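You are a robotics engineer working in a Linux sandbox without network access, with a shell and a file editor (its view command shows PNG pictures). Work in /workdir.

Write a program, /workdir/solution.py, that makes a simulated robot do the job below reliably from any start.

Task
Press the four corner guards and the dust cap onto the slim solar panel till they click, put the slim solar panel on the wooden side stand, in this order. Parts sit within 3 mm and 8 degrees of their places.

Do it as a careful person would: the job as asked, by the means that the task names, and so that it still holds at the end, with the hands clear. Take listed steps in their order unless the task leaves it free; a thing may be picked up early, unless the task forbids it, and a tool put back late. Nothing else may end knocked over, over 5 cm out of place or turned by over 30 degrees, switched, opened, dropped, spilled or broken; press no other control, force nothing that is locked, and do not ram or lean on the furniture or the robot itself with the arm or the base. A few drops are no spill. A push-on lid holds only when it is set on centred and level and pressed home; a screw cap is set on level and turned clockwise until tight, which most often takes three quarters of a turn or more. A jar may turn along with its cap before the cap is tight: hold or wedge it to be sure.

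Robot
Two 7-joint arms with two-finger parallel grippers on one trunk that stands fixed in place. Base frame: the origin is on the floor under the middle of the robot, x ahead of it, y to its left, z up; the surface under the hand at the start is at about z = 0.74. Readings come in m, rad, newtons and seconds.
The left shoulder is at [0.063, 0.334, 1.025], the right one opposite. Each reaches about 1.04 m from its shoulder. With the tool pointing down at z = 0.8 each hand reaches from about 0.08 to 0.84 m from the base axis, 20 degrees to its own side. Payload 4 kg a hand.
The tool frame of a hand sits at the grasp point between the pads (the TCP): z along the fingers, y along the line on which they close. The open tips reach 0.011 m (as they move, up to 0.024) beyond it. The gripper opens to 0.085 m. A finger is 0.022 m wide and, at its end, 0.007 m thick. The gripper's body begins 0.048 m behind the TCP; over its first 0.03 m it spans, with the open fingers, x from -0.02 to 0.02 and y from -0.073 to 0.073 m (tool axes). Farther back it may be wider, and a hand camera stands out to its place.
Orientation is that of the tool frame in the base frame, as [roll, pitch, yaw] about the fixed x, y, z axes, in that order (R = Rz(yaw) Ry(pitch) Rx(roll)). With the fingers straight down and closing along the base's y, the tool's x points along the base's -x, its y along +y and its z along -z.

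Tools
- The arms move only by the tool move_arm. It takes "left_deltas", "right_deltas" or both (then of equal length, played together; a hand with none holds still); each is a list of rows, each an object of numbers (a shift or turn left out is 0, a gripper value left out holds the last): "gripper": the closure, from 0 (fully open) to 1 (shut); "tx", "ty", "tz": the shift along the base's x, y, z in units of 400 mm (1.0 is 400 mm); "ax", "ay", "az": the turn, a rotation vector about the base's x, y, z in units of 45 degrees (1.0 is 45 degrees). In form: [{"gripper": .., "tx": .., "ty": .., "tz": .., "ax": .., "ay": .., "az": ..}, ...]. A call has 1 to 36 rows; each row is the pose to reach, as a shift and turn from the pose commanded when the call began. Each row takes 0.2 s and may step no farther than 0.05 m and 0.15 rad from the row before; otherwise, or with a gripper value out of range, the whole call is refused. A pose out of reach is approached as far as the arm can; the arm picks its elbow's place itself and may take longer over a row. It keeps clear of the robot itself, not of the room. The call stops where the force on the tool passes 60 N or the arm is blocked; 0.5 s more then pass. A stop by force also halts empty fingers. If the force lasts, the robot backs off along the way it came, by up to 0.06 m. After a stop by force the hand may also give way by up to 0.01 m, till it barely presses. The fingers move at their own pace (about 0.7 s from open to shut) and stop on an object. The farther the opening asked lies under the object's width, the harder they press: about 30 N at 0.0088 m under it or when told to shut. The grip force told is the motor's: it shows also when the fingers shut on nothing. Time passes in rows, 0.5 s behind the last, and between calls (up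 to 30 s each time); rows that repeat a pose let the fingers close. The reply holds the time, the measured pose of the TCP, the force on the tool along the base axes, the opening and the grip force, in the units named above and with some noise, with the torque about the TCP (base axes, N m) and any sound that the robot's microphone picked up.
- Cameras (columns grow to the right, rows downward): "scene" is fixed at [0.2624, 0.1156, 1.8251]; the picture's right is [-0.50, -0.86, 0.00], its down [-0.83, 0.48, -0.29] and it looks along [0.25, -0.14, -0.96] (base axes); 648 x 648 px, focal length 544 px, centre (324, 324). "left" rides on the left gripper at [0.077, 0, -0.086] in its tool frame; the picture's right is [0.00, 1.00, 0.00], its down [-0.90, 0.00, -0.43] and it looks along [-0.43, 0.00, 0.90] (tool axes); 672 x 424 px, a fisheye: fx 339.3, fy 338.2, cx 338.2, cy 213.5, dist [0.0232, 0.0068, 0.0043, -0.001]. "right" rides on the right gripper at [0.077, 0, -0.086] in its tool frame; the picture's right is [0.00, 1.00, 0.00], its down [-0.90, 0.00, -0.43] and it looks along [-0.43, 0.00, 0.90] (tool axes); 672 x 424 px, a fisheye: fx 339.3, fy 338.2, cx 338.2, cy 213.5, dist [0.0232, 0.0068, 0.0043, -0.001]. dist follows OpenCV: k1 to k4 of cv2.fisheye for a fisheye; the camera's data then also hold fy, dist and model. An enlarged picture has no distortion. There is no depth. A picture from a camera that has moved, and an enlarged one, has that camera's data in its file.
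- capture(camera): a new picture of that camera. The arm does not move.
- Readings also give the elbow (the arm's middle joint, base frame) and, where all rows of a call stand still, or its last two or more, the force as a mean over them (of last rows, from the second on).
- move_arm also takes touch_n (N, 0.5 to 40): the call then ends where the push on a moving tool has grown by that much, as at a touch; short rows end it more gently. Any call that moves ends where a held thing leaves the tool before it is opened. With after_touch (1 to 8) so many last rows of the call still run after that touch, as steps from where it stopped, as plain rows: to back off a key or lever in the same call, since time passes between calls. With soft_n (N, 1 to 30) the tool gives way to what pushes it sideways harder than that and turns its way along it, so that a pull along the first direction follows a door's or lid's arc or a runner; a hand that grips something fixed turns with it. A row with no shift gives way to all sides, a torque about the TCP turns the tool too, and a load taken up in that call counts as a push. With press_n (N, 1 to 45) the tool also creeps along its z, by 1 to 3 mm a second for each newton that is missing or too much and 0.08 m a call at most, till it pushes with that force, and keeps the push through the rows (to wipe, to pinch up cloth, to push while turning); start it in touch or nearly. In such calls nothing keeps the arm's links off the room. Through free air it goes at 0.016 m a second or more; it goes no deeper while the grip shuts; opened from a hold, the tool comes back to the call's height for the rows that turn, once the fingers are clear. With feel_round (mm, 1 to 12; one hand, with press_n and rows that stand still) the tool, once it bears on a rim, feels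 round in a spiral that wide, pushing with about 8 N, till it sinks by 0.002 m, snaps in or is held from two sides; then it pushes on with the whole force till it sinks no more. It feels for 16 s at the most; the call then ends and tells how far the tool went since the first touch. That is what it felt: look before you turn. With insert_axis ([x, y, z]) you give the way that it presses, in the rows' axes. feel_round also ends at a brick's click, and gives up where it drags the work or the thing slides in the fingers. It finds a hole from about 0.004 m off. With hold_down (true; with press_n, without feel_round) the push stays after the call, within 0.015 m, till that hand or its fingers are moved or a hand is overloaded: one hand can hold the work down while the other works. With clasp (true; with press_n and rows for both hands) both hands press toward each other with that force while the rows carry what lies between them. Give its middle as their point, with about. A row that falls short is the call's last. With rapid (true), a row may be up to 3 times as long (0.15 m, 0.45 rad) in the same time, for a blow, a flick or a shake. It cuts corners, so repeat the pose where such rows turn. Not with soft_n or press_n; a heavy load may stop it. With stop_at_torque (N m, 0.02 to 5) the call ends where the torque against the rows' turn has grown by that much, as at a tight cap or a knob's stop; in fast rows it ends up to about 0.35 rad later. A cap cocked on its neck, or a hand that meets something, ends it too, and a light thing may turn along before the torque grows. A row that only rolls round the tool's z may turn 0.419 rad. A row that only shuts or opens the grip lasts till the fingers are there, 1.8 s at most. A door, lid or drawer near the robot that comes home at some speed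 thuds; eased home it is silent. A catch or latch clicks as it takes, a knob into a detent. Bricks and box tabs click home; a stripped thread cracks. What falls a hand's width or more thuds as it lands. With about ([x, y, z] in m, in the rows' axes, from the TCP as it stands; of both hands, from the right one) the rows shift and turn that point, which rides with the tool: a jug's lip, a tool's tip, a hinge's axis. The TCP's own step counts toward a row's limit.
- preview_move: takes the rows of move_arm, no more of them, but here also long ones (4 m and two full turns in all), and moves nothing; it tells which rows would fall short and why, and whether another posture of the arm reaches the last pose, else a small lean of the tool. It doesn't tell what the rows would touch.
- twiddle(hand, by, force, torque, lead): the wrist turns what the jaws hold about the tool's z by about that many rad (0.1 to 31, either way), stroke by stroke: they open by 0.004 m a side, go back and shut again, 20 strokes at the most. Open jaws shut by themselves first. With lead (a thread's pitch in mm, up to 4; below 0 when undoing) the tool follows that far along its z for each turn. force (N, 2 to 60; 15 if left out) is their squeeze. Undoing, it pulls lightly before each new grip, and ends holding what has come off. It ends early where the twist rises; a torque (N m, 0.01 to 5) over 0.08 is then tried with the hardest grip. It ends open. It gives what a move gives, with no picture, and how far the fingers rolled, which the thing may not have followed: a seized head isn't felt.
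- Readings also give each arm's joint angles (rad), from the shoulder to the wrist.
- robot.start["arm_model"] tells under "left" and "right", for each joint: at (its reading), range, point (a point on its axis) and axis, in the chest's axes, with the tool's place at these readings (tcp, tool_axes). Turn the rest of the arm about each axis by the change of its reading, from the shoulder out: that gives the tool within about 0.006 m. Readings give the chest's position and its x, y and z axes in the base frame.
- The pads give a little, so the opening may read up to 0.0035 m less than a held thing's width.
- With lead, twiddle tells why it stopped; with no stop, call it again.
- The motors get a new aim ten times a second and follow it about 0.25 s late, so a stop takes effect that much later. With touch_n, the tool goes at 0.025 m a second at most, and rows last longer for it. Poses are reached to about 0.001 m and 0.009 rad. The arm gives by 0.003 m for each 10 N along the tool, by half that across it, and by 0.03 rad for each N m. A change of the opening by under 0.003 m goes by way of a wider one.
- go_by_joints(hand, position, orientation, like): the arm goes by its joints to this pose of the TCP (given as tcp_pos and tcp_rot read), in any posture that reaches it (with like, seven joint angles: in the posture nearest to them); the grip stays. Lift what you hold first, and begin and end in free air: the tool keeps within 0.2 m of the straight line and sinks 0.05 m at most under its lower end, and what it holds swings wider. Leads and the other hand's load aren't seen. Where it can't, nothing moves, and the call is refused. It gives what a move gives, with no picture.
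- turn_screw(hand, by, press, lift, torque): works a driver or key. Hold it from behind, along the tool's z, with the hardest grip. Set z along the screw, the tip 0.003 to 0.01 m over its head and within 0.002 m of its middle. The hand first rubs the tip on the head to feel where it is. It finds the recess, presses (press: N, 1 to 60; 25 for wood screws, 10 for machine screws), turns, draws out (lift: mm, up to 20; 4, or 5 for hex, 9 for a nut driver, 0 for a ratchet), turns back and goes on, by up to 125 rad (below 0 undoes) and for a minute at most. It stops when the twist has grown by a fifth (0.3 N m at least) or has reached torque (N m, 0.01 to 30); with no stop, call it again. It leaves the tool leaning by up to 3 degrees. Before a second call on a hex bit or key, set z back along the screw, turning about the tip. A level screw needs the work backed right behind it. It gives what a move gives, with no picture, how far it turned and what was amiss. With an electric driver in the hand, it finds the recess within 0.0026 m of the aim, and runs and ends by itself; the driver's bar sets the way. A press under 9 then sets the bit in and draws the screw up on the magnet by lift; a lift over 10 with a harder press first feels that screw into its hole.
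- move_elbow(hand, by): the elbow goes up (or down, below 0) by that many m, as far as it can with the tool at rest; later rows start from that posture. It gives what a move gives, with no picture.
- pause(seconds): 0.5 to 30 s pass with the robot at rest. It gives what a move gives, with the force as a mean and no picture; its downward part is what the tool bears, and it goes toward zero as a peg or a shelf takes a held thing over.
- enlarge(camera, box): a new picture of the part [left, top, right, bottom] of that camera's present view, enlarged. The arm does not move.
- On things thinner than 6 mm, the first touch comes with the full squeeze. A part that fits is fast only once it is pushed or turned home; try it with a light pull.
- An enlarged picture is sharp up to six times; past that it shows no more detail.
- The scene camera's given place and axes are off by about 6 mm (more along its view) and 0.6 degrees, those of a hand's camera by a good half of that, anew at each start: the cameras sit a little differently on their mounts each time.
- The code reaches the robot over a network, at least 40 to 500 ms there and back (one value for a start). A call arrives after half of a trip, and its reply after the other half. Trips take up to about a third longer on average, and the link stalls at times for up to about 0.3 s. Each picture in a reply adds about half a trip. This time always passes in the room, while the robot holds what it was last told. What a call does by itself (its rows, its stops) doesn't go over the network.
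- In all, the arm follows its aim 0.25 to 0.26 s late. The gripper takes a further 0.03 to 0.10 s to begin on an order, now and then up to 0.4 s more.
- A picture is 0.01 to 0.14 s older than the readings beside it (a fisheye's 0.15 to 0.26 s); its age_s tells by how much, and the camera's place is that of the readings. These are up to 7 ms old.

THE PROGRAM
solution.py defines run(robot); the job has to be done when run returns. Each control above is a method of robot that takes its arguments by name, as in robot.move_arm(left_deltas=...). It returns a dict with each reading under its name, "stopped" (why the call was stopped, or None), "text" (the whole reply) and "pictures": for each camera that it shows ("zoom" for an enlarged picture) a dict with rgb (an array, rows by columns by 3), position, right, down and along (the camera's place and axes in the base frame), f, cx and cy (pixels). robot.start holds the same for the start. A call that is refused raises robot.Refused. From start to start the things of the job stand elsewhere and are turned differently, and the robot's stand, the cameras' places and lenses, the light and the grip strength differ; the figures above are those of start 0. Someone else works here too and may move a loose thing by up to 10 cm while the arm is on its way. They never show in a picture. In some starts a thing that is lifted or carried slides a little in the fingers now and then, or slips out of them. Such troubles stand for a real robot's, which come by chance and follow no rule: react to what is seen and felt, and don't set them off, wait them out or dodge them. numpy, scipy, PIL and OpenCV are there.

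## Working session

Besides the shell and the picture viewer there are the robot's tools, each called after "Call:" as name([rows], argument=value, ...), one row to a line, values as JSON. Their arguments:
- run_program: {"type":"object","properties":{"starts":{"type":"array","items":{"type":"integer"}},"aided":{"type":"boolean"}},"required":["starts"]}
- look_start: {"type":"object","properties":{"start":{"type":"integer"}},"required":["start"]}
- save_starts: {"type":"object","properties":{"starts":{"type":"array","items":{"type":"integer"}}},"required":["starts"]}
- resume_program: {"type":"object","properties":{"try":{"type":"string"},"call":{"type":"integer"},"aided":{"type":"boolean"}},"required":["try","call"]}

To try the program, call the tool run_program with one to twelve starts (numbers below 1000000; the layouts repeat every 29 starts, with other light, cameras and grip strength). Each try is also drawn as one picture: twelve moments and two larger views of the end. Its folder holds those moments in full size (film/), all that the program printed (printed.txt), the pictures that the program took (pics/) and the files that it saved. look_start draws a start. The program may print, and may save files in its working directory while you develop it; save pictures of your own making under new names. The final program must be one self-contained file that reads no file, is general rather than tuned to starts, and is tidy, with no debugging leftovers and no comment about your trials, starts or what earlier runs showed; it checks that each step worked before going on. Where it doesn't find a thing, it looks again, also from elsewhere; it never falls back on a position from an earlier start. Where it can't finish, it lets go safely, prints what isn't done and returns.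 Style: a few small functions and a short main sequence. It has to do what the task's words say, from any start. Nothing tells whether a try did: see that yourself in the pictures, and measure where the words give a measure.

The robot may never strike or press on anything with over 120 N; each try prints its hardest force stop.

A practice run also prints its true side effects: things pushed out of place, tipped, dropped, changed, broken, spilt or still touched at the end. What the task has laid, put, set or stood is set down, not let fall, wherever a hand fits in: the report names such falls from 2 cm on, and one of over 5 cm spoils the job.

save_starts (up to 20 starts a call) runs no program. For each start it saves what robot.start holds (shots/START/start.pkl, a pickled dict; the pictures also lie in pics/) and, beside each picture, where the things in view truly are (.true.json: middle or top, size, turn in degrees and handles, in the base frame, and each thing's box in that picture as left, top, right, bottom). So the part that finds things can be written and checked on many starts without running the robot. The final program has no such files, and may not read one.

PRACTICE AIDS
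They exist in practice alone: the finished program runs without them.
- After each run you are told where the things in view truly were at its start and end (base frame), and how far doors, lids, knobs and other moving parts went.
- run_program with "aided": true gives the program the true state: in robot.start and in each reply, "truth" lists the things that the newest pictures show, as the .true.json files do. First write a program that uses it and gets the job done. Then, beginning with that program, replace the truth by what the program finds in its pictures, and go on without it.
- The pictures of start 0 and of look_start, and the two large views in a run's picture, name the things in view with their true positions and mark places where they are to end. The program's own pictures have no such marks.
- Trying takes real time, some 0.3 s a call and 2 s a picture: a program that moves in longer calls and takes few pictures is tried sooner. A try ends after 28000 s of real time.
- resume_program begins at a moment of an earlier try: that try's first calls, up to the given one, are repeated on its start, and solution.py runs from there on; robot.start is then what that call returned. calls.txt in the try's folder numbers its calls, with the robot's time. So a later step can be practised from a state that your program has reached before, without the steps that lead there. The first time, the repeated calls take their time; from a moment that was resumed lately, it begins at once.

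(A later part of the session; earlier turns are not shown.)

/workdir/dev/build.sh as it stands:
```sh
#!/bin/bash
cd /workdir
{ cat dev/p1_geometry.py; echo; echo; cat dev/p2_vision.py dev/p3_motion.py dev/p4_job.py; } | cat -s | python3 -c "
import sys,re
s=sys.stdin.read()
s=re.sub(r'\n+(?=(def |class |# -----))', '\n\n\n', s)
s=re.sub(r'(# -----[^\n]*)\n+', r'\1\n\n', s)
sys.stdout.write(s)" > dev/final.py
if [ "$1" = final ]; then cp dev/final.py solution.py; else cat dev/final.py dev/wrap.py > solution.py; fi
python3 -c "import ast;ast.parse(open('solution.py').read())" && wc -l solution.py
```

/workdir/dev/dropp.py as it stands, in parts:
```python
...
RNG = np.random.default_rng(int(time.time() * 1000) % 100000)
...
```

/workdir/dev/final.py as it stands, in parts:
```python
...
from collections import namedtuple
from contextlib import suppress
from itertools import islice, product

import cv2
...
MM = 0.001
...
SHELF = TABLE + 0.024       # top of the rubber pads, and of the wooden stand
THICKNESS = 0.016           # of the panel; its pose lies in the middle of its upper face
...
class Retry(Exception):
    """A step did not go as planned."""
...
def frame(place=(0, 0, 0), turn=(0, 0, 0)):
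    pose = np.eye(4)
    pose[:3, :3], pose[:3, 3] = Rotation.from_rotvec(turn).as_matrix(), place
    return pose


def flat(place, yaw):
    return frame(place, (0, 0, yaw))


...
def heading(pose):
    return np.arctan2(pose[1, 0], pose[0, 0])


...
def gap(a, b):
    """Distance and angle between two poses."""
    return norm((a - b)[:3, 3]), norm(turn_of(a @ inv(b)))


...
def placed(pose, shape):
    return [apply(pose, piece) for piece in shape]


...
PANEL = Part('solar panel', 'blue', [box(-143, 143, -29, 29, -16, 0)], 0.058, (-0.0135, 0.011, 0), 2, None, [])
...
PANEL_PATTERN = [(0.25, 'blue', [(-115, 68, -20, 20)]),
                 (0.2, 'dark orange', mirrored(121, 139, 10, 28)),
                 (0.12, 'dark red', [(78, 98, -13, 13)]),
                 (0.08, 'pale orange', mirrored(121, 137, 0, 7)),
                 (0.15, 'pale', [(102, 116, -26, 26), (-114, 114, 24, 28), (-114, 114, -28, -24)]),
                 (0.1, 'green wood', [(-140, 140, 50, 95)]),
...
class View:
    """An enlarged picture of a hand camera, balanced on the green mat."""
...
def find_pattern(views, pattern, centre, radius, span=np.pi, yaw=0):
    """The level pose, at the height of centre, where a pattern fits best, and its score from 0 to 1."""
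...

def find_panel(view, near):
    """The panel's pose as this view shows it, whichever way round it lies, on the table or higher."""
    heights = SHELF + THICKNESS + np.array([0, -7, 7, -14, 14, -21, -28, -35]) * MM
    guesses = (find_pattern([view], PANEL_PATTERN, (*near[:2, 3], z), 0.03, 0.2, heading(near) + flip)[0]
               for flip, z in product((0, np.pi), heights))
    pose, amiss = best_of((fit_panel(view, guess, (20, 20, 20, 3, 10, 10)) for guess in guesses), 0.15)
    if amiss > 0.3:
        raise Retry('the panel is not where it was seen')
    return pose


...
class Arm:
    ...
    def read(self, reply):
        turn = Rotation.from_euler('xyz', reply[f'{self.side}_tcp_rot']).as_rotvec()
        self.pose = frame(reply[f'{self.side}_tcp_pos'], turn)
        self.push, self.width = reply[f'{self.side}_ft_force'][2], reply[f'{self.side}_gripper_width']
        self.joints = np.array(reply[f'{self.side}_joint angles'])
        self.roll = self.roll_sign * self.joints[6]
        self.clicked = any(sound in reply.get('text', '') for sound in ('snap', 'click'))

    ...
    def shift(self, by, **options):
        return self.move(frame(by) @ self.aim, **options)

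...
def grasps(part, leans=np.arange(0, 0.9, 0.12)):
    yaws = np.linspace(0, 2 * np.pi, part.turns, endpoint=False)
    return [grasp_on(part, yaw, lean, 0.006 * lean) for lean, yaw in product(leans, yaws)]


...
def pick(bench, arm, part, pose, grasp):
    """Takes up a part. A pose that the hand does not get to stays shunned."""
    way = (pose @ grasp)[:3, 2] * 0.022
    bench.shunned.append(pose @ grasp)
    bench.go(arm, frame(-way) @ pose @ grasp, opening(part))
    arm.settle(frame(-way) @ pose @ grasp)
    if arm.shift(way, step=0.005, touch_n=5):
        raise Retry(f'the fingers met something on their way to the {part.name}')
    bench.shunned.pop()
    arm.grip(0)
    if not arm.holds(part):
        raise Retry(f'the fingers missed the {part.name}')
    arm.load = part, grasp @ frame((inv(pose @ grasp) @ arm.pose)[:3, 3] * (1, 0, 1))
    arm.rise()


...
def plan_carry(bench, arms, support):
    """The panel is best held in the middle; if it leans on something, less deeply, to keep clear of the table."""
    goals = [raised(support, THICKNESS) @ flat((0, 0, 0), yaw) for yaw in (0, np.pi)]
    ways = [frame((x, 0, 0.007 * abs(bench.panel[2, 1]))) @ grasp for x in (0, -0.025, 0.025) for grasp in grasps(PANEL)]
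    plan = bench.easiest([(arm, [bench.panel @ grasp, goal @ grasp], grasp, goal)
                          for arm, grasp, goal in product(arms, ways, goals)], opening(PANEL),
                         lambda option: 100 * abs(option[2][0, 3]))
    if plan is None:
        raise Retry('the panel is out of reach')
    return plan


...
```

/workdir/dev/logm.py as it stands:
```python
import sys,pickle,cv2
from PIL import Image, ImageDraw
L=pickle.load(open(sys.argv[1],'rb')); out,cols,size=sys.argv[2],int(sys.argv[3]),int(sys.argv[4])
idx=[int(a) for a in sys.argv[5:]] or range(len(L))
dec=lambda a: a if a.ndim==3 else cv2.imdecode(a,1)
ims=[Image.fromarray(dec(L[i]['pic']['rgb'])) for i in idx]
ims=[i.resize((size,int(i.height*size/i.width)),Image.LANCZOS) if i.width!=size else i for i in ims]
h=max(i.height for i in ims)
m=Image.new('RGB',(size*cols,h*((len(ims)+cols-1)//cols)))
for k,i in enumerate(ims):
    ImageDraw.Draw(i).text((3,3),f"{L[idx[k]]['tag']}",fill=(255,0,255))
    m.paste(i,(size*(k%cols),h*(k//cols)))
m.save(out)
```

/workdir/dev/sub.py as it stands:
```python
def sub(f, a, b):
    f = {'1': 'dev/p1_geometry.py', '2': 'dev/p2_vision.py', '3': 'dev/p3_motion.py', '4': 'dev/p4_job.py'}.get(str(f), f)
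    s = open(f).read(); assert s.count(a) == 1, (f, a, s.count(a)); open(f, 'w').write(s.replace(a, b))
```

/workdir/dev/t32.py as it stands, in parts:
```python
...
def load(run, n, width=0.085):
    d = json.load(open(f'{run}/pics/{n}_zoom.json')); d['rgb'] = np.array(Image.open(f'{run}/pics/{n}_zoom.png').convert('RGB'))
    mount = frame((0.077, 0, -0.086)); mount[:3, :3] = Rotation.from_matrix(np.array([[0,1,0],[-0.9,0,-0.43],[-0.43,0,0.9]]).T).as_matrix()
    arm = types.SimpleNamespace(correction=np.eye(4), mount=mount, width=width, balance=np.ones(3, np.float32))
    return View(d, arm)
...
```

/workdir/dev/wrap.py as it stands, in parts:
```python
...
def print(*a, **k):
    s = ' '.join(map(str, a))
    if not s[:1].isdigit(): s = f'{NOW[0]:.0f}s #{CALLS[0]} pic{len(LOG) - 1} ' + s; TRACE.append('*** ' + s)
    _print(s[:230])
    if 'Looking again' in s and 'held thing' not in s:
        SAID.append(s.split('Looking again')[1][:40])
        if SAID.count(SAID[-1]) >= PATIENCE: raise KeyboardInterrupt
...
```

Call:
run_program(starts=[129,131,133,136,137,138])

```text
start 129: the program ran to its end; ended at 692 s after 322 calls; force stops 0; side effects: none; picture: runs/039_start129/film.png
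truly, at the start (base frame, m): corner guard middle [0.788, 0.294, 0.754], turned -176.0 degrees; corner guard middle [0.64, 0.213, 0.754], turned 168.0 degrees; corner guard middle [0.742, 0.033, 0.754], turned -121.0 degrees; corner guard middle [0.483, -0.196, 0.754], turned -70.0 degrees; dust cap middle [0.467, 0.025, 0.748], turned 64.0 degrees; slim solar panel middle [0.464, 0.211, 0.753], turned 78.0 degrees; wooden side stand top [0.618, -0.347, 0.764], turned -90.0 degrees
truly, at the end (base frame, m): corner guard middle [0.788, 0.294, 0.754], turned -176.0 degrees; corner guard middle [0.64, 0.213, 0.754], turned 168.0 degrees; corner guard middle [0.742, 0.033, 0.754], turned -121.0 degrees; corner guard middle [0.483, -0.196, 0.754], turned -70.0 degrees; dust cap middle [0.467, 0.025, 0.748], turned 64.0 degrees; slim solar panel middle [0.658, 0.001, 0.777], turned 91.0 degrees; wooden side stand top [0.618, -0.347, 0.764], turned -90.0 degrees; leaflet middle [0.947, -0.051, 0.873], turned -93.0 degrees
66s #31 brought to fixture in 1
88s #42 FALL [-43.3   9.2  16. ][  0.    0.  177.1]
88s #42 pic7 Looking again: harness.
133s #57   rests [667.3  35.4 773.7][ 0.4 -6.3 86.9]
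157s #72 brought to fixture in 1
171s #80 FALL [-38.9 -45.   16. ][   0.     0.  -178.8]
171s #80 pic15 Looking again: harness.
218s #96   rests [609.   39.3 770.5][-26.3  -0.5  90.5]
246s #115 brought to fixture in 1
260s #123 FALL [-84.3 -90.5  16. ][  0.    0.  177.9]
260s #123 pic23 Looking again: harness.
333s #154 brought to fixture in 1
354s #165 FALL [-16.2 -81.3  16. ][  0.    0.  177.6]
354s #165 pic31 Looking again: harness.
429s #199 brought to fixture in 1
444s #208 FALL [ 93.1 -78.1  16. ][   0.     0.  -179.1]
444s #208 pic39 Looking again: harness.
490s #224   rests [575.2 -90.8 771.9][ 0.8  5.4 91.9]
515s #241 brought to fixture in 1
536s #252 FALL [ -73.9 -112.6   16. ][   0.     0.  -179.9]
536s #252 pic47 Looking again: harness.
609s #284 brought to fixture in 1
622s #292 FALL [-33.2  -1.4  16. ][   0.     0.  -179.9]
622s #292 pic55 Looking again: harness.
692s #322 brought to fixture in 1
aborted

start 131: the program ran to its end; ended at 767 s after 338 calls; force stops 0; side effects: none; picture: runs/039_start131/film.png
truly, at the start (base frame, m): corner guard middle [0.74, 0.244, 0.754], turned 1.0 degrees; corner guard middle [0.539, 0.242, 0.754], turned -118.0 degrees; corner guard middle [0.432, 0.076, 0.754], turned 174.0 degrees; corner guard middle [0.54, -0.057, 0.754], turned 118.0 degrees; dust cap middle [0.549, 0.15, 0.748], turned -24.0 degrees; slim solar panel middle [0.658, 0.048, 0.777], turned -90.0 degrees; wooden side stand top [0.618, -0.297, 0.764], turned -90.0 degrees; leaflet middle [0.851, -0.153, 0.873], turned -102.0 degrees
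truly, at the end (base frame, m): corner guard middle [0.74, 0.244, 0.754], turned 1.0 degrees; corner guard middle [0.537, 0.242, 0.754], turned -118.0 degrees; corner guard middle [0.432, 0.076, 0.754], turned 174.0 degrees; corner guard middle [0.143, 0.109, 0.057], turned -173.0 degrees; dust cap middle [0.535, 0.206, 0.748], turned -23.0 degrees; slim solar panel middle [0.657, 0.048, 0.777], turned -91.0 degrees; wooden side stand top [0.618, -0.297, 0.764], turned -90.0 degrees; leaflet middle [0.851, -0.153, 0.873], turned -102.0 degrees
37s #15 brought to fixture in 1
58s #24 FALL [ 30.7 -76.2  16. ][ 0.   0.  -3.6]
58s #24 pic5 Looking again: harness.
132s #56 brought to fixture in 1
155s #67 FALL [  20.8 -132.7   16. ][0.  0.  1.2]
155s #67 pic13 Looking again: harness.
201s #82   rests [525.1  22.7 764.6][  2.5   2.1 -85.1]
215s #90 pic19 Looking again: the fingers missed the solar panel.
295s #123 brought to fixture in 2
311s #132 FALL [-58.5 -99.5  16. ][0.  0.  2.8]
311s #132 pic27 Looking again: harness.
360s #148   rests [555.6 100.1 772. ][ -0.7   5.5 -91.3]
387s #166 brought to fixture in 1
411s #179 FALL [ -9.5 -56.4  16. ][ 0.   0.  17.5]
411s #179 pic35 Looking again: harness.
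455s #194   rests [598.4  51.8 773.6][ -0.7  -6.1 -70.6]
478s #208 brought to fixture in 1
494s #218 FALL [-43.2   6.7  16. ][ 0.   0.  -1.2]
494s #218 pic43 Looking again: harness.
542s #234   rests [662.2  81.  770.5][ -1.    4.8 -91.8]
568s #250 brought to fixture in 1
590s #261 FALL [ 25.1 -49.8  16. ][0.  0.  1.5]
590s #261 pic51 Looking again: harness.
638s #276   rests [590.4  25.6 774.2][ 28.2  -1.8 -87.5]
667s #295 brought to fixture in 1
690s #305 FALL [-14.5 -65.7  16. ][0.  0.  7.6]
690s #305 pic59 Looking again: harness.
739s #320   rests [587.6  62.  772.2][  0.7  -5.6 -81.1]
767s #338 brought to fixture in 1
aborted

start 133: the program ran to its end; ended at 703 s after 324 calls; force stops 0; side effects: none; picture: runs/039_start133/film.png
truly, at the start (base frame, m): corner guard middle [0.493, 0.11, 0.754], turned -11.0 degrees; corner guard middle [0.579, 0.271, 0.754], turned 90.0 degrees; corner guard middle [0.796, 0.16, 0.754], turned -3.0 degrees; corner guard middle [0.398, -0.116, 0.754], turned -18.0 degrees; dust cap middle [0.407, 0.146, 0.748], turned 17.0 degrees; slim solar panel middle [0.584, 0.006, 0.757], turned -16.0 degrees; wooden side stand top [0.568, -0.297, 0.764], turned -90.0 degrees; leaflet middle [0.879, -0.111, 0.873], turned -98.0 degrees
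truly, at the end (base frame, m): corner guard middle [0.468, 0.11, 0.754], turned -7.0 degrees; corner guard middle [0.579, 0.271, 0.754], turned 90.0 degrees; corner guard middle [0.796, 0.16, 0.754], turned -3.0 degrees; corner guard middle [0.398, -0.116, 0.754], turned -18.0 degrees; dust cap middle [0.407, 0.146, 0.748], turned 17.0 degrees; slim solar panel middle [0.609, 0.047, 0.777], turned -91.0 degrees; wooden side stand top [0.568, -0.297, 0.764], turned -90.0 degrees; leaflet middle [0.879, -0.111, 0.873], turned -98.0 degrees
68s #31 brought to fixture in 1
80s #39 pic7 Looking again: the left arm stopped short: stopped in row 2 (left hand): the held thing left the tool; the commanded pose is now the measured one.
128s #56 brought to fixture in 1
143s #65 pic13 Looking again: the right arm stopped short: stopped in row 4 (right hand): the held thing left the tool; the commanded pose is now the measured one.
212s #96 brought to fixture in 1
227s #105 FALL [ -7.3 -52.3  16. ][ 0.   0.  -0.2]
227s #105 pic21 Looking again: harness.
274s #121   rests [541.5  55.3 771.1][ 31.7   0.1 -90.4]
304s #137 brought to fixture in 1
318s #145 FALL [ 66.7 -59.4  16. ][   0.    0. -180.]
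318s #145 pic29 Looking again: harness.
365s #161   rests [545.8 -19.6 773.2][-7.7  4.6 86.4]
394s #182 brought to fixture in 1
413s #192 pic37 Looking again: the right arm stopped short: stopped in row 2 (right hand): the held thing left the tool; the commanded pose is now the measured one.
457s #208 brought to fixture in 1
474s #219 FALL [ 64.8 -67.   16. ][   0.     0.  -178.4]
474s #219 pic43 Looking again: harness.
519s #235   rests [542.  -19.4 773.9][-8.   4.9 92. ]
549s #254 brought to fixture in 1
564s #263 FALL [ 67.7 -78.   16. ][ 0.   0.  -0.2]
564s #263 pic51 Looking again: harness.
611s #279   rests [533.4 -25.  770. ][ -0.1  -4.8 -89.9]
625s #287 pic57 Looking again: the right arm stopped short: stopped in row 3 (right hand): the held thing left the tool; the commanded pose is now the measured one.
626s #288 pic57 Looking again: the left arm stopped short: stopped in row 1 (right hand): the held thing left the tool; the commanded pose is now the measured one.
676s #305   rests [526.1 -25.  772.2][ -0.3  -5.6 -88.3]
702s #324 brought to fixture in 2
aborted

start 136: the program ran to its end; ended at 547 s after 204 calls; force stops 0; side effects: none; picture: runs/039_start136/film.png
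truly, at the start (base frame, m): corner guard middle [0.498, -0.004, 0.754], turned 12.0 degrees; corner guard middle [0.691, 0.196, 0.754], turned 91.0 degrees; corner guard middle [0.51, -0.063, 0.754], turned -162.0 degrees; corner guard middle [0.477, 0.091, 0.754], turned -33.0 degrees; dust cap middle [0.844, 0.048, 0.748], turned 110.0 degrees; slim solar panel middle [0.658, -0.052, 0.777], turned -90.0 degrees; wooden side stand top [0.618, -0.397, 0.764], turned -90.0 degrees; leaflet middle [0.831, -0.232, 0.873], turned -96.0 degrees
truly, at the end (base frame, m): corner guard middle [0.498, -0.004, 0.754], turned 12.0 degrees; corner guard middle [0.691, 0.196, 0.754], turned 91.0 degrees; corner guard middle [0.51, -0.063, 0.754], turned -162.0 degrees; corner guard middle [0.477, 0.091, 0.754], turned -33.0 degrees; dust cap middle [0.844, 0.048, 0.748], turned 110.0 degrees; slim solar panel middle [0.6, -0.068, 0.769], turned -89.0 degrees; wooden side stand top [0.618, -0.397, 0.764], turned -90.0 degrees; leaflet middle [0.831, -0.232, 0.873], turned -96.0 degrees; black plug middle [0.754, 0.494, 0.746], turned -90.0 degrees
37s #15 brought to fixture in 1
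52s #25 FALL [-47.7   7.1  16. ][0.  0.  1.8]
52s #25 pic5 Looking again: harness.
100s #41   rests [658.4  -5.7 771.9][ -0.2   5.6 -88.1]
127s #61 brought to fixture in 1
143s #70 FALL [-86.5  -2.2  16. ][ 0.   0.  -4.1]
143s #70 pic13 Looking again: harness.
190s #86   rests [646.9  35.5 776.5][ -0.8   7.3 -92.6]
216s #104 brought to fixture in 1
231s #113 FALL [ 19.5 -38.4  16. ][ 0.   0.  -3.4]
231s #113 pic21 Looking again: harness.
278s #129 pic27 Looking again: the panel is not where it was seen.
336s #145 pic33 Looking again: the panel is not where it was seen.
394s #161 pic39 Looking again: the panel is not where it was seen.
450s #177 pic45 Looking again: the panel is not where it was seen.
505s #193 pic51 Looking again: the panel is not where it was seen.
aborted

start 137: the program ran to its end; ended at 860 s after 394 calls; force stops 0; side effects: none; picture: runs/039_start137/film.png
truly, at the start (base frame, m): corner guard middle [0.511, 0.206, 0.754], turned 142.0 degrees; corner guard middle [0.566, 0.327, 0.754], turned -96.0 degrees; corner guard middle [0.817, 0.291, 0.754], turned -110.0 degrees; corner guard middle [0.421, -0.08, 0.754], turned -128.0 degrees; dust cap middle [0.436, 0.159, 0.748], turned -69.0 degrees; slim solar panel middle [0.563, 0.071, 0.757], turned 175.0 degrees; wooden side stand top [0.568, -0.247, 0.764], turned -90.0 degrees
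truly, at the end (base frame, m): corner guard middle [0.447, 0.199, 0.751], turned 156.0 degrees; corner guard middle [0.566, 0.327, 0.754], turned -96.0 degrees; corner guard middle [0.817, 0.291, 0.754], turned -110.0 degrees; corner guard middle [0.421, -0.08, 0.754], turned -128.0 degrees; dust cap middle [0.436, 0.159, 0.748], turned -69.0 degrees; slim solar panel middle [0.614, 0.096, 0.777], turned -89.0 degrees; wooden side stand top [0.568, -0.247, 0.764], turned -90.0 degrees; leaflet middle [0.836, 0.01, 0.873], turned -92.0 degrees
10s #4 go_by_joints left [-0.264, 0.202, -0.103, 1.459, 0.021, 1.484, -0.028] None
80s #32 brought to fixture in 1
97s #41 FALL [-24.7 -93.2  16. ][ 0.  0. -0.]
97s #41 pic7 Looking again: harness.
146s #57   rests [529.2 125.4 769.2][ -0.3   4.4 -93.8]
170s #72 brought to fixture in 1
192s #82 pic15 Looking again: the left arm stopped short: stopped in row 3 (left hand): the held thing left the tool; the commanded pose is now the measured one.
253s #105 pic21 Looking again: the left arm stopped short: stopped in row 2 (left hand): the held thing left the tool; the commanded pose is now the measured one.
327s #138 brought to fixture in 2
351s #150 FALL [ 33.3 -71.4  16. ][ 0.  0. -7.]
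351s #150 pic29 Looking again: harness.
398s #165   rests [543.6  64.1 769.6][  -0.3    4.6 -103.3]
425s #183 brought to fixture in 1
449s #194 FALL [-64.6 -49.4  16. ][ 0.   0.  19.2]
449s #194 pic37 Looking again: harness.
495s #209   rests [567.3 165.9 768.1][ 21.4  -0.2 -66.7]
522s #226 brought to fixture in 1
538s #235 FALL [ 26.9 -44.   16. ][ 0.   0.  -3.3]
538s #235 pic45 Looking again: harness.
586s #251   rests [561.6  70.4 773.6][ 25.3   1.9 -89.2]
614s #269 brought to fixture in 1
631s #280 FALL [-40.5 -32.3  16. ][ 0.   0.  -1.5]
631s #280 pic53 Looking again: harness.
681s #296   rests [579.9 137.6 770. ][ 14.8   2.  -92.3]
709s #314 brought to fixture in 1
728s #326 FALL [-33.9 -45.8  16. ][0.  0.  1.4]
728s #326 pic61 Looking again: harness.
779s #342   rests [563.3 132.4 776.1][ 24.7  -3.  -89. ]
860s #394 brought to fixture in 1
aborted

start 138: the program ran to its end; ended at 723 s after 358 calls; force stops 0; side effects: none; picture: runs/039_start138/film.png
truly, at the start (base frame, m): corner guard middle [0.628, 0.063, 0.754], turned 70.0 degrees; corner guard middle [0.668, 0.284, 0.754], turned 37.0 degrees; corner guard middle [0.44, 0.392, 0.754], turned -135.0 degrees; corner guard middle [0.367, 0.237, 0.754], turned 70.0 degrees; dust cap middle [0.426, 0.297, 0.748], turned 168.0 degrees; slim solar panel middle [0.353, 0.039, 0.753], turned -120.0 degrees; wooden side stand top [0.468, -0.197, 0.764], turned -90.0 degrees
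truly, at the end (base frame, m): corner guard middle [0.628, 0.063, 0.754], turned 70.0 degrees; corner guard middle [0.668, 0.284, 0.754], turned 37.0 degrees; corner guard middle [0.467, 0.449, 0.751], turned -80.0 degrees; corner guard middle [0.362, 0.199, 0.751], turned 61.0 degrees; dust cap middle [0.384, 0.297, 0.748], turned 175.0 degrees; slim solar panel middle [0.505, 0.146, 0.777], turned -92.0 degrees; wooden side stand top [0.468, -0.197, 0.764], turned -90.0 degrees; leaflet middle [0.819, -0.037, 0.873], turned -86.0 degrees
85s #51 brought to fixture in 1
108s #63 FALL [-126.5  -27.8   16. ][ 0.   0.  13.8]
108s #63 pic9 Looking again: harness.
153s #78   rests [468.2 268.7 771.7][ 14.2   2.8 -72.4]
183s #97 brought to fixture in 1
197s #105 FALL [  0.4 -69.   16. ][  0.    0.  175.8]
197s #105 pic17 Looking again: harness.
245s #121   rests [434.1 148.7 771.7][-6.5 -4.2 86.2]
270s #138 brought to fixture in 1
286s #148 FALL [-53.8 -33.2  16. ][  0.    0.  179.9]
286s #148 pic25 Looking again: harness.
331s #164   rests [461.5 199.4 771.1][-19.5  -1.7  88.6]
354s #178 brought to fixture in 1
371s #190 FALL [-83.4 -91.1  16. ][   0.     0.  -179.2]
371s #190 pic33 Looking again: harness.
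444s #221 brought to fixture in 1
460s #232 FALL [-67.5 -82.1  16. ][   0.     0.  -179.6]
460s #232 pic41 Looking again: harness.
531s #265 brought to fixture in 1
555s #278 FALL [-121.2  -58.    16. ][  0.    0.  175.8]
555s #278 pic49 Looking again: harness.
600s #293   rests [435.8 272.6 769.2][-26.2   0.   79.6]
634s #314 brought to fixture in 1
649s #323 FALL [ 24.  -72.8  16. ][ 0.   0.  -9.4]
649s #323 pic57 Looking again: harness.
696s #339   rests [431.3 120.7 769.1][ -0.3   4.4 -99.9]
722s #358 brought to fixture in 1
aborted
```

```bash
cd /workdir && sed -n '/#113 FALL/,/#145 pic33/p' runs/039_start136/trace.txt | grep -v ' mv ' | cut -c1-150 | head -50; python3 dev/logm.py runs/039_start136/log.pkl v/a.png 3 440 26 27 33; sed -n '/#67 FALL/,/#123 brought/p' runs/039_start131/trace.txt | grep -v fit_panel | cut -c1-190 | head -70;  python3 dev/logm.py runs/039_start131/log.pkl v/b.png 3 440 13 18 19 24 25 27
```

```text
231s #113 FALL [ 19.5 -38.4  16. ][ 0.   0.  -3.4]
*** 231s #113 pic21 Looking again: harness.
246s #119   look 22 f 324
246s #120   look 23 f 324
262s #123   look 24 f 324
262s #124   look 25 f 324
262s #124  pattern [ 611.9 -392.3  764. ][  0.   0. -90.] 0.98
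262s #124  pattern [653.  -52.4 764. ][  0.    0.  -91.1] 0.93
262s #124  pattern [ 732.1 -222.8  740. ][ 0.   0.  -5.7] 0.99
262s #124  pattern [614.8 -57.7 756. ][  0.    0.  -97.5] 0.64
262s #124  pattern [599.3 -67.7 780. ][  0.    0.  -91.2] 0.66
262s #124 survey [('cor', [482.0, 93.0]), ('cor', [500.0, 3.0]), ('cor', [509.0, -58.0]), ('cor', [687.0, 197.0]), ('dus', [837.0, 51.0])]
276s #127   look 26 f 319
276s #127  pattern [653.5 -57.4 764. ][  0.    0.  -88.9] 0.81
278s #129   look 27 f 490
278s #129  fit_panel [610.1 -69.7 775.8][ 21.4   4.6 -94.9] 0.79
278s #129  fit_panel [607.9 -72.2 770. ][  5.9   7.6 -97.1] 0.78
278s #129  fit_panel [610.6 -68.1 788. ][ 16.5   8.3 -94.8] 0.77
278s #129  fit_panel [600.9 -74.1 761.1][  5.3   5.9 -91.3] 0.77
278s #129  fit_panel [610.2 -67.6 791. ][ 16.3   9.1 -94.5] 0.8
278s #129  fit_panel [600.9 -74.1 761.3][  5.1   5.9 -91.3] 0.79
278s #129  fit_panel [601.4 -76.  746.1][  8.3   2.6 -95.4] 0.69
278s #129  fit_panel [604.  -75.7 745.7][ -1.2   1.1 -93.9] 0.78
278s #129  fit_panel [618.5 -58.9 777.7][ 3.  -5.7 82.3] 0.9
278s #129  fit_panel [616. -56. 774.][-9.9 -7.4 75.9] 0.81
278s #129  fit_panel [623.7 -56.  788.3][-7.6 -0.  78.9] 0.86
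278s #129  fit_panel [617.7 -38.7 765.1][-5.9  2.3 76.9] 0.83
278s #129  fit_panel [617.9 -63.3 793.6][-17.1  -4.7  80.9] 0.8
278s #129  fit_panel [615.1 -37.8 758.7][-15.8  -0.8  76.2] 0.86
278s #129  fit_panel [613.4 -33.1 746.8][-10.8  -1.7  75.7] 0.84
278s #129  fit_panel [613.4 -33.  746.8][-11.   -1.7  75.7] 0.83
*** 278s #129 pic27 Looking again: the panel is not where it was seen.
304s #135   look 28 f 324
304s #136   look 29 f 324
320s #139   look 30 f 324
320s #140   look 31 f 324
320s #140  pattern [ 612.3 -393.   764. ][  0.   0. -90.] 0.97
320s #140  pattern [651.2 -52.2 764. ][  0.    0.  -88.9] 0.92
320s #140  pattern [ 732.6 -219.3  740. ][ 0.   0.  -4.6] 0.99
320s #140  pattern [613.2 -60.2 756. ][  0.    0.  -96.3] 0.65
320s #140  pattern [596.2 -67.2 780. ][  0.   0. -90.] 0.69
320s #140 survey [('cor', [481.0, 93.0]), ('cor', [500.0, 3.0]), ('cor', [509.0, -58.0]), ('cor', [685.0, 195.0]), ('dus', [836.0, 50.0])]
334s #143   look 32 f 315
334s #143  pattern [653.2 -58.5 764. ][  0.    0.  -88.9] 0.81
336s #145   look 33 f 485
336s #145  fit_panel [610.3 -70.  770.9][  2.4   5.1 -96.1] 0.85
336s #145  fit_panel [610.3 -66.2 774.6][ -9.   -5.1 -94.2] 0.83
336s #145  fit_panel [610.7 -68.2 777.8][ 13.    3.1 -96.9] 0.8
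336s #145  fit_panel [601.2 -71.4 759.3][ -1.    4.5 -91. ] 0.79
336s #145  fit_panel [621.9 -77.5 811.2][ 13.6  -9.6 -79.9] 0.81
155s #67 FALL [  20.8 -132.7   16. ][0.  0.  1.2]
*** 155s #67 pic13 Looking again: harness.
156s #68    mv l 2 [ 419.9  449.7 1079.6] [179.8  -0.2  46.6] F [-1.2, -0.2, -0.1] w 0.0854 0.0 q   
157s #69    mv r 2 [524.3  19.5 833.5] [-180.     0.    91.1] F [0.3, 0.1, 0.0] w 0.0853 0.0 q   
161s #70    mv r 14 [ 529.4 -281.2 1150.1] [180.   -0.1 179.9] F [0.3, -0.4, 0.3] w 0.0853 0.2 q [-0.4, 0.6, -1.2, 1.0, 0.6, 1.8, 2.6]  
168s #71    mv l 31 [ 530.1  280.1 1150.3] [-180.     0.  -179.9] F [0.0, 0.6, -0.7] w 0.0854 0.0 q [-0.1, 0.4, -0.4, 1.0, 0.2, 1.7, 2.9]  
168s #72   look 14 f 324
168s #73   look 15 f 324
176s #74    mv l 36 [ 550.4  360.3 1119.5] [179.9   0.1  89.7] F [1.1, 0.2, -0.4] w 0.0047 0.1 q [0.2, 0.5, 0.5, 1.1, -0.2, 1.7, -1.3]  
184s #75    mv r 36 [ 549.3 -361.1 1119.8] [180.    0.2 -90.1] F [-0.2, -0.8, -0.3] w 0.004 0.0 q [-0.1, 0.4, -0.1, 1.1, 0.1, 1.6, -1.6]  
184s #76   look 16 f 324
184s #77   look 17 f 324
184s #77  pattern [ 618. -296.  764.][  0.   0. -90.] 0.98
184s #77  pattern [660.  47. 764.][  0.    0.  -91.1] 0.96
184s #77  pattern [ 757.8 -130.3  740. ][  0.    0.  -11.5] 0.89
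184s #77  pattern [527.  29. 756.][  0.    0.  -84.9] 0.85
184s #77  pattern [524.  19. 780.][  0.    0.  -84.9] 0.69
184s #77 survey [('cor', [431.0, 83.0]), ('cor', [545.0, 243.0]), ('cor', [749.0, 244.0]), ('dus', [549.0, 162.0])]
195s #78    mv r 7 [ 419.7 -451.2 1079.4] [ 179.9   -0.1 -106.5] F [-1.3, -1.4, -0.8] w 0.004 0.0 q [-0.3, 0.2, -0.0, 1.6, 0.0, 1.4, -1.5]  
198s #79    mv l 14 [638.1  87.2 943.3] [-179.9    0.1   -1. ] F [-0.2, 0.1, 0.3] w 0.0853 0.1 q [0.4, 0.9, 0.1, 0.9, -0.1, 1.4, -0.3]  
198s #80   look 18 f 308
198s #80  pattern [657.8  40.7 764. ][  0.   0. -90.] 0.97
201s #81    mv l 6 [500.7  67.6 934.2] [179.9   0.    4.9] F [-0.4, 0.5, 0.2] w 0.0853 0.1 q [0.6, 0.6, 0.1, 1.4, -0.1, 1.1, -0.6]  
201s #82   look 19 f 486
201s #82 find_panel [525.1  22.7 769. ][  2.5   2.1 -85.1]
201s #82   rests [525.1  22.7 764.6][  2.5   2.1 -85.1]
206s #83    mv l 14 [524.6  21.1 834.4] [-177.4    2.1  -85.1] F [0.0, 0.2, 0.6] w 0.0761 0.0 q [0.5, 0.8, -0.2, 1.4, 0.3, 1.0, 0.7]  
208s #84    mv l 3 [524.7  20.8 792.1] [-177.4    2.1  -85.1] F [0.6, -0.1, 0.1] w 0.0761 0.1 q   
208s #85    mv l 1 [523.6  21.2 792.9] [-177.4    2.1  -85.1] F [-0.5, 0.4, 0.3] w 0.0761 0.0 q   
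209s #86    mv l 1 [523.5  22.6 791.6] [-177.4    2.1  -85. ] F [-0.7, 0.3, -0.1] w 0.0761 0.1 q   
210s #87    mv l 1 [523.6  21.3 792.9] [-177.4    2.1  -85.1] F [0.4, 0.5, 1.3] w 0.0761 0.1 q   
211s #88    mv l 1 [524.8  21.5 791.9] [-177.4    2.1  -85.1] F [0.2, -0.3, 0.0] w 0.0761 0.0 q   
213s #89    mv l 5 [525.1  22.4 771.9] [-177.5    2.1  -85.1] F [-0.2, 1.0, 3.1] w 0.0763 1.2 q   
215s #90    mv l 2 [529.7  19.6 780.9] [-176.9    1.2  -85.1] F [1.1, -1.1, 15.6] w 0.0002 24.1 q   
*** 215s #90 pic19 Looking again: the fingers missed the solar panel.
217s #91    mv l 2 [529.5  19.8 780.9] [-177.     1.2  -85.1] F [0.3, 0.0, 0.1] w 0.0101 0.0 q   
219s #92    mv l 5 [525.6  22.1 834. ] [-177.4    2.2  -85.1] F [0.9, -0.7, -0.1] w 0.0101 0.0 q   
220s #93    mv r 2 [ 420.  -451.1 1079.3] [ 179.9   -0.2 -106.5] F [0.2, 0.6, -0.8] w 0.0142 0.0 q   
224s #94    mv l 15 [ 499.7  219.3 1151. ] [ 179.7    0.  -180. ] F [0.3, 0.4, -0.1] w 0.0851 0.1 q [-0.2, 0.4, -0.7, 1.1, 0.3, 1.7, 2.7]  
232s #95    mv r 36 [ 499.7 -221.4 1150.4] [ 180.     0.  -179.9] F [0.1, 0.1, 0.5] w 0.085 0.2 q [-0.3, 0.5, -0.9, 1.1, 0.4, 1.7, 2.6]  
233s #96    mv r 2 [ 499.8 -221.5 1150.5] [180.    0.  179.9] F [0.0, 0.7, 0.2] w 0.085 0.0 q   
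233s #97   look 20 f 324
233s #98   look 21 f 324
241s #99    mv l 36 [ 520.4  299.4 1119.3] [-180.     0.1   90. ] F [-0.7, -0.1, -0.1] w 0.0058 0.1 q [0.2, 0.4, 0.2, 1.2, -0.1, 1.6, -1.6]  
249s #100    mv r 36 [ 519.5 -301.  1120.4] [-179.9    0.1  -90. ] F [0.4, 0.2, -0.8] w 0.0052 0.0 q [0.1, 0.4, 0.1, 1.2, -0.0, 1.6, -1.6]  
249s #101   look 22 f 324
249s #102   look 23 f 324
249s #102  pattern [ 617.2 -294.7  764. ][  0.   0. -90.] 0.98
249s #102  pattern [661.  46. 764.][  0.    0.  -92.3] 0.96
249s #102  pattern [ 762. -132.  740.][  0.    0.  -13.8] 0.96
249s #102  pattern [494.4  76.8 756. ][  0.    0.  -80.9] 0.84
249s #102  pattern [491.   88.6 780. ][  0.    0.  -83.2] 0.65
249s #102 survey [('cor', [430.0, 84.0]), ('cor', [547.0, 239.0]), ('cor', [750.0, 244.0]), ('dus', [542.0, 206.0])]
260s #103    mv l 7 [ 419.8  450.5 1080.1] [180.   -0.1 107.7] F [0.7, 0.2, -0.8] w 0.0058 0.1 q [-0.0, 0.2, 0.4, 1.6, -0.1, 1.4, -1.5]  
264s #104    mv r 14 [629.1  41.5 940.2] [-178.5   -2.6   -2.3] F [1.2, -0.1, -0.5] w 0.0849 0.1 q [0.5, 1.0, -0.3, 0.6, 0.2, 1.5, -0.7]  
264s #105   look 24 f 319
264s #105  pattern [656.2  49.8 764. ][  0.    0.  -91.1] 0.91
267s #106    mv r 7 [471.   72.7 933.4] [-179.8   -0.1    8.8] F [0.0, 0.6, 0.0] w 0.0849 0.0 q [0.6, 0.7, -0.3, 1.2, 0.2, 1.3, -0.8]  
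267s #107   look 25 f 490
267s #107 find_panel [488.9  78.2 754.5][ -0.6  -0.6 -80.7]
274s #108    mv r 14 [492.9  53.5 833.5] [180.    0.1  99.2] F [0.1, -0.2, -0.8] w 0.0759 0.0 q [0.4, 0.9, -0.7, 1.3, 0.6, 1.1, 0.6]  
275s #109    mv r 3 [492.4  52.4 785.4] [180.    0.1  99.2] F [-0.9, -0.7, -0.4] w 0.0759 0.1 q   
276s #110    mv r 1 [493.5  53.7 785.7] [180.    0.1  99.2] F [-0.1, -0.2, -1.0] w 0.0759 0.0 q   
278s #111    mv r 5 [493.1  53.5 763.4] [180.    0.1  99.2] F [0.5, 0.3, 0.2] w 0.0759 0.0 q   
280s #112    mv r 2 [493.2  53.5 764.2] [179.8   0.1  99.2] F [-3.0, -0.4, 2.8] w 0.0583 31.3 q   
281s #113    mv r 3 [493.1  52.9 802.2] [179.8   0.2  99.2] F [0.4, -0.3, -3.3] w 0.0583 31.7 q   
281s #113 picked right solar panel [488.9  78.2 758. ][  0.    0.  -80.7] grasp [25.   0.   5.5][180.   0. 180.]
283s #114    mv r 7 [655.8  23.9 800.9] [180.   -0.1  89. ] F [0.3, -0.3, -2.3] w 0.0583 31.6 q [0.4, 1.2, -0.6, 0.6, 0.6, 1.4, 0.8]  
284s #115    mv r 1 [655.6  24.1 801.2] [180.   -0.1  89. ] F [0.6, 0.4, -3.4] w 0.0583 31.3 q   
285s #116    mv r 1 [655.4  25.2 800.1] [180.   -0.1  89. ] F [0.3, 0.1, -3.1] w 0.0583 31.7 q   
```

View /workdir/v/a.png

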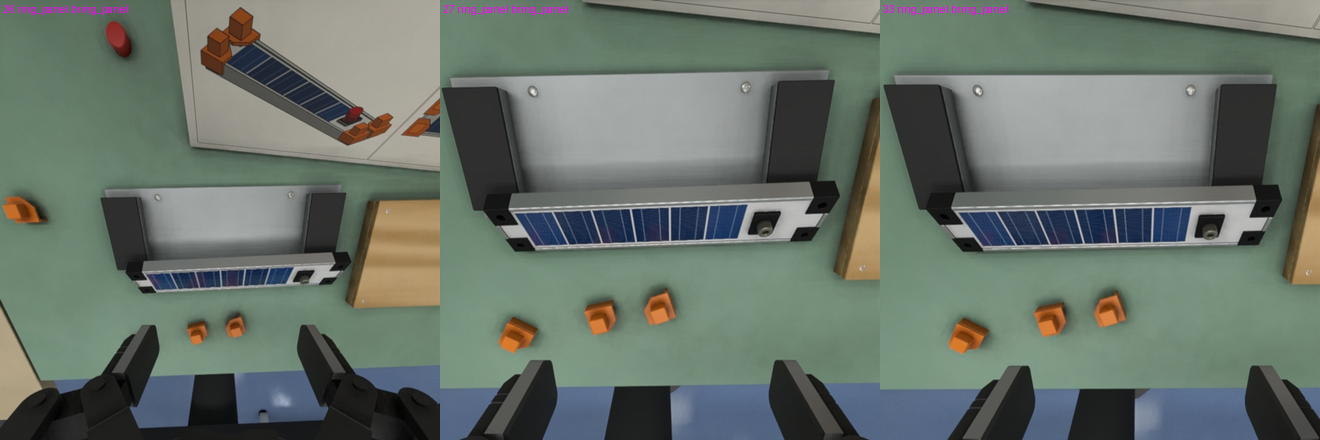

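View /workdir/v/b.png

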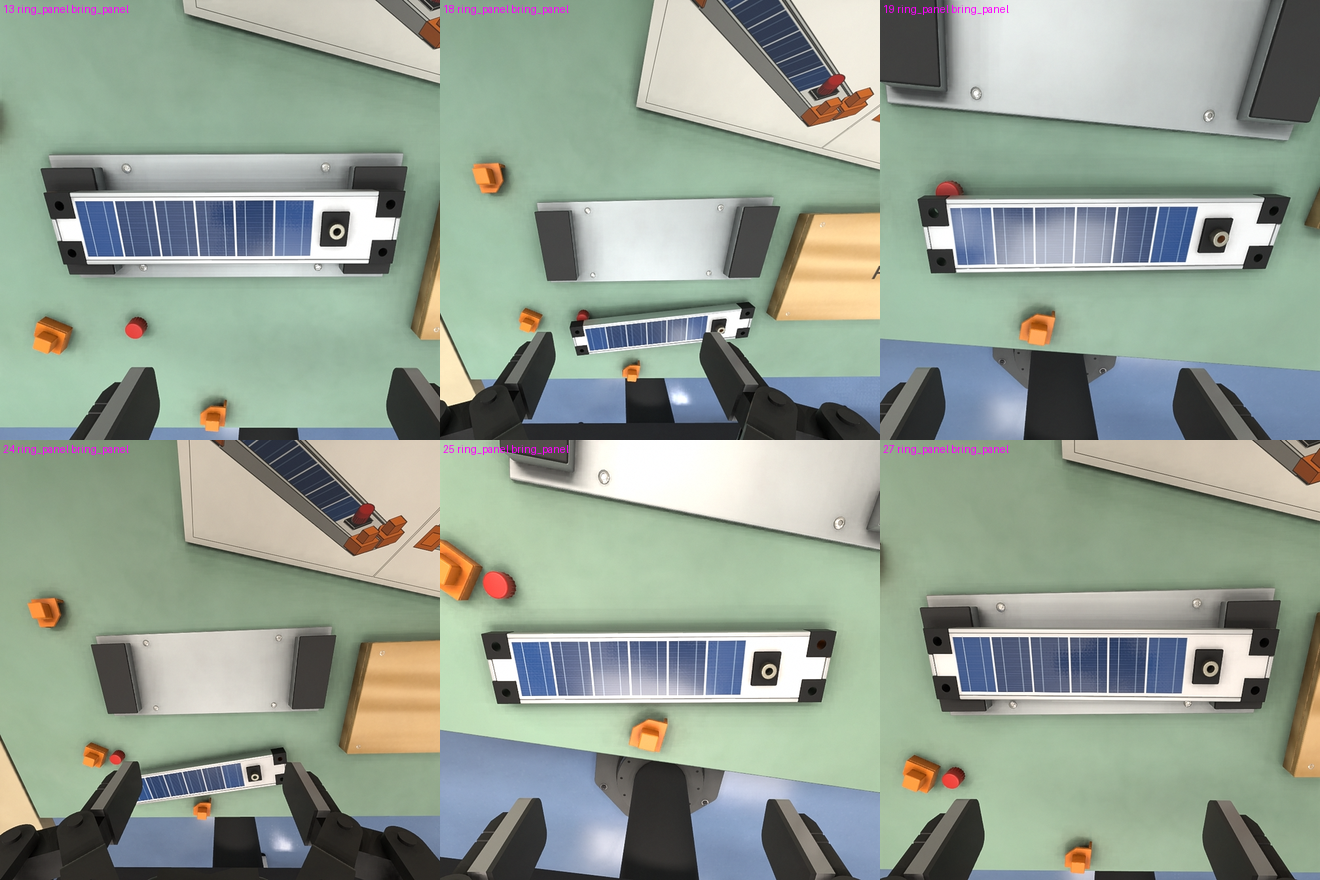

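```bash
cd /workdir && python3 - <<'EOF'
exec(open('dev/sub.py').read())
sub(1, 'from contextlib import suppress\n', 'from contextlib import suppress\nfrom copy import copy\n')
sub(2, '''def find_panel(view, near):
    """The panel's pose as this view shows it, whichever way round it lies, on the table or higher."""
    heights = SHELF + THICKNESS + np.array([0, -7, 7, -14, 14, -21, -28, -35]) * MM
    guesses = (find_pattern([view], PANEL_PATTERN, (*near[:2, 3], z), 0.03, 0.2, heading(near) + flip)[0]
               for flip, z in product((0, np.pi), heights))
''', '''def guess_panel(view, near, roll):
    """Where the panel's pattern fits best near a level pose, in a plane that is rolled about its length."""
    slope, rolled = near @ frame(turn=(roll, 0, 0)) @ inv(near), copy(view)
    rolled.pose, rolled.gripper = inv(slope) @ view.pose, placed(inv(slope), view.gripper)
    return slope @ find_pattern([rolled], PANEL_PATTERN, near[:3, 3], 0.03, 0.2, heading(near))[0]


def find_panel(view, near):
    """The panel's pose as this view shows it: either way round, on the table or higher, level or leaning."""
    heights = SHELF + THICKNESS + np.array([0, -7, 7, -14, 14, -21, -28, -35]) * MM
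    guesses = (guess_panel(view, flat((*near[:2, 3], z), heading(near) + flip), roll)
               for roll, flip, z in product((0, 0.6, -0.6), (0, np.pi), heights))
''')
sub(4, '''    ways = [frame((x, 0, 0.007 * abs(bench.panel[2, 1]))) @ grasp for x in (0, -0.025, 0.025) for grasp in grasps(PANEL)]
''', '''    ways = [frame((x, 0, 0.007 * abs(bench.panel[2, 1]))) @ g for x, g in product((0, -0.025, 0.025), grasps(PANEL))]
''')
EOF
dev/build.sh; awk 'length>120' dev/final.py
cat > dev/t33.py <<'EOF'
import pickle, sys, types, time, glob
exec(open('dev/final.py').read())
np.set_printoptions(suppress=True, linewidth=200)
def show(T): return f"{(T[:3,3]*1000).round(1)}{np.degrees(Rotation.from_matrix(T[:3,:3]).as_euler('xyz')).round(1)}"
def view(l):
    p = dict(l['pic']); p['rgb'] = cv2.imdecode(p['rgb'], 1)
    return View(p, types.SimpleNamespace(correction=l['corr'], mount=l['mount'], width=l['w'], balance=l['balance']))
if __name__ == '__main__':
    L = pickle.load(open(sys.argv[1], 'rb'))
    _fit = fit_panel
    for i in map(int, sys.argv[2:]):
        R = []
        def fit_panel(*a): r = _fit(*a); R.append(round(r[1], 2)); return r
        t = time.process_time()
        try: s = show(find_panel(view(L[i]), L[i]['panel']))
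        except Retry as e: s = str(e)
        print(i, s, round(time.process_time() - t, 1), R)
EOF
python3 dev/t33.py runs/039_start136/log.pkl 27 33 39 45 51
```

```text
1213 solution.py
27 [594.2 -68.2 766.8][ 39.3  -0.2 -88.7] 10.0 [np.float64(0.79), np.float64(0.78), np.float64(0.77), np.float64(0.77), np.float64(0.78), np.float64(0.79), np.float64(0.69), np.float64(0.77), np.float64(0.89), np.float64(0.81), np.float64(0.86), np.float64(0.83), np.float64(0.8), np.float64(0.86), np.float64(0.84), np.float64(0.83), np.float64(0.08)]
33 [594.3 -68.  766.8][ 39.3  -0.2 -88.7] 8.2 [np.float64(0.85), np.float64(0.82), np.float64(0.8), np.float64(0.79), np.float64(0.81), np.float64(0.79), np.float64(0.73), np.float64(0.76), np.float64(0.84), np.float64(0.82), np.float64(0.81), np.float64(0.81), np.float64(0.84), np.float64(0.85), np.float64(0.85), np.float64(0.83), np.float64(0.08)]
39 [598.  -71.1 775.8][ 39.1  -0.7 -88.6] 8.5 [np.float64(0.79), np.float64(0.78), np.float64(0.74), np.float64(0.86), np.float64(0.78), np.float64(0.73), np.float64(0.75), np.float64(0.82), np.float64(0.86), np.float64(0.82), np.float64(0.8), np.float64(0.88), np.float64(0.82), np.float64(0.84), np.float64(0.82), np.float64(0.83), np.float64(0.05)]
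45 [594.2 -68.1 767. ][ 39.3  -0.2 -88.7] 8.2 [np.float64(0.84), np.float64(0.78), np.float64(0.77), np.float64(0.8), np.float64(0.75), np.float64(0.79), np.float64(0.72), np.float64(0.73), np.float64(0.88), np.float64(0.83), np.float64(0.81), np.float64(0.9), np.float64(0.82), np.float64(0.84), np.float64(0.84), np.float64(0.83), np.float64(0.06)]
51 [594.1 -68.  767.2][ 39.3  -0.2 -88.7] 8.8 [np.float64(0.86), np.float64(0.78), np.float64(0.81), np.float64(0.79), np.float64(0.8), np.float64(0.75), np.float64(0.75), np.float64(0.73), np.float64(0.83), np.float64(0.82), np.float64(0.83), np.float64(0.83), np.float64(0.8), np.float64(0.85), np.float64(0.82), np.float64(0.81), np.float64(0.06)]
```

```bash
cd /workdir && python3 - <<'EOF'
exec(open('dev/sub.py').read())
sub(4, '''    """Takes up a part. A pose that the hand does not get to stays shunned."""''',
 '''    """Takes up a part. A pose that the hand does not get to stays shunned; on the panel, nearly there will do."""''')
sub(4, '''    if arm.shift(way, step=0.005, touch_n=5):
        raise Retry(f'the fingers met something on their way to the {part.name}')
''', '''    if arm.shift(way, step=0.005, touch_n=5):
        if part is not PANEL or gap(arm.pose, pose @ grasp)[0] > 0.004:
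            raise Retry(f'the fingers met something on their way to the {part.name}')
        arm.shift(-0.1 * way)
''')
sub('dev/dropp.py', '''        else:
            t = RNG''', '''            if RNG.uniform() < 0.6: target = frame((RNG.uniform(0.034, 0.052) * RNG.choice((-1, -1, -1, 1)), RNG.uniform(-0.03, 0.05), 0)) @ support @ flat((0, 0, 0), RNG.uniform(-0.1, 0.1))
        else:
            t = RNG''')
EOF
dev/build.sh && echo "BARE, FULL = 3, 4" >> solution.py && cat dev/dropp.py >> solution.py && awk 'length>120' dev/final.py
```

```text
1215 solution.py
```

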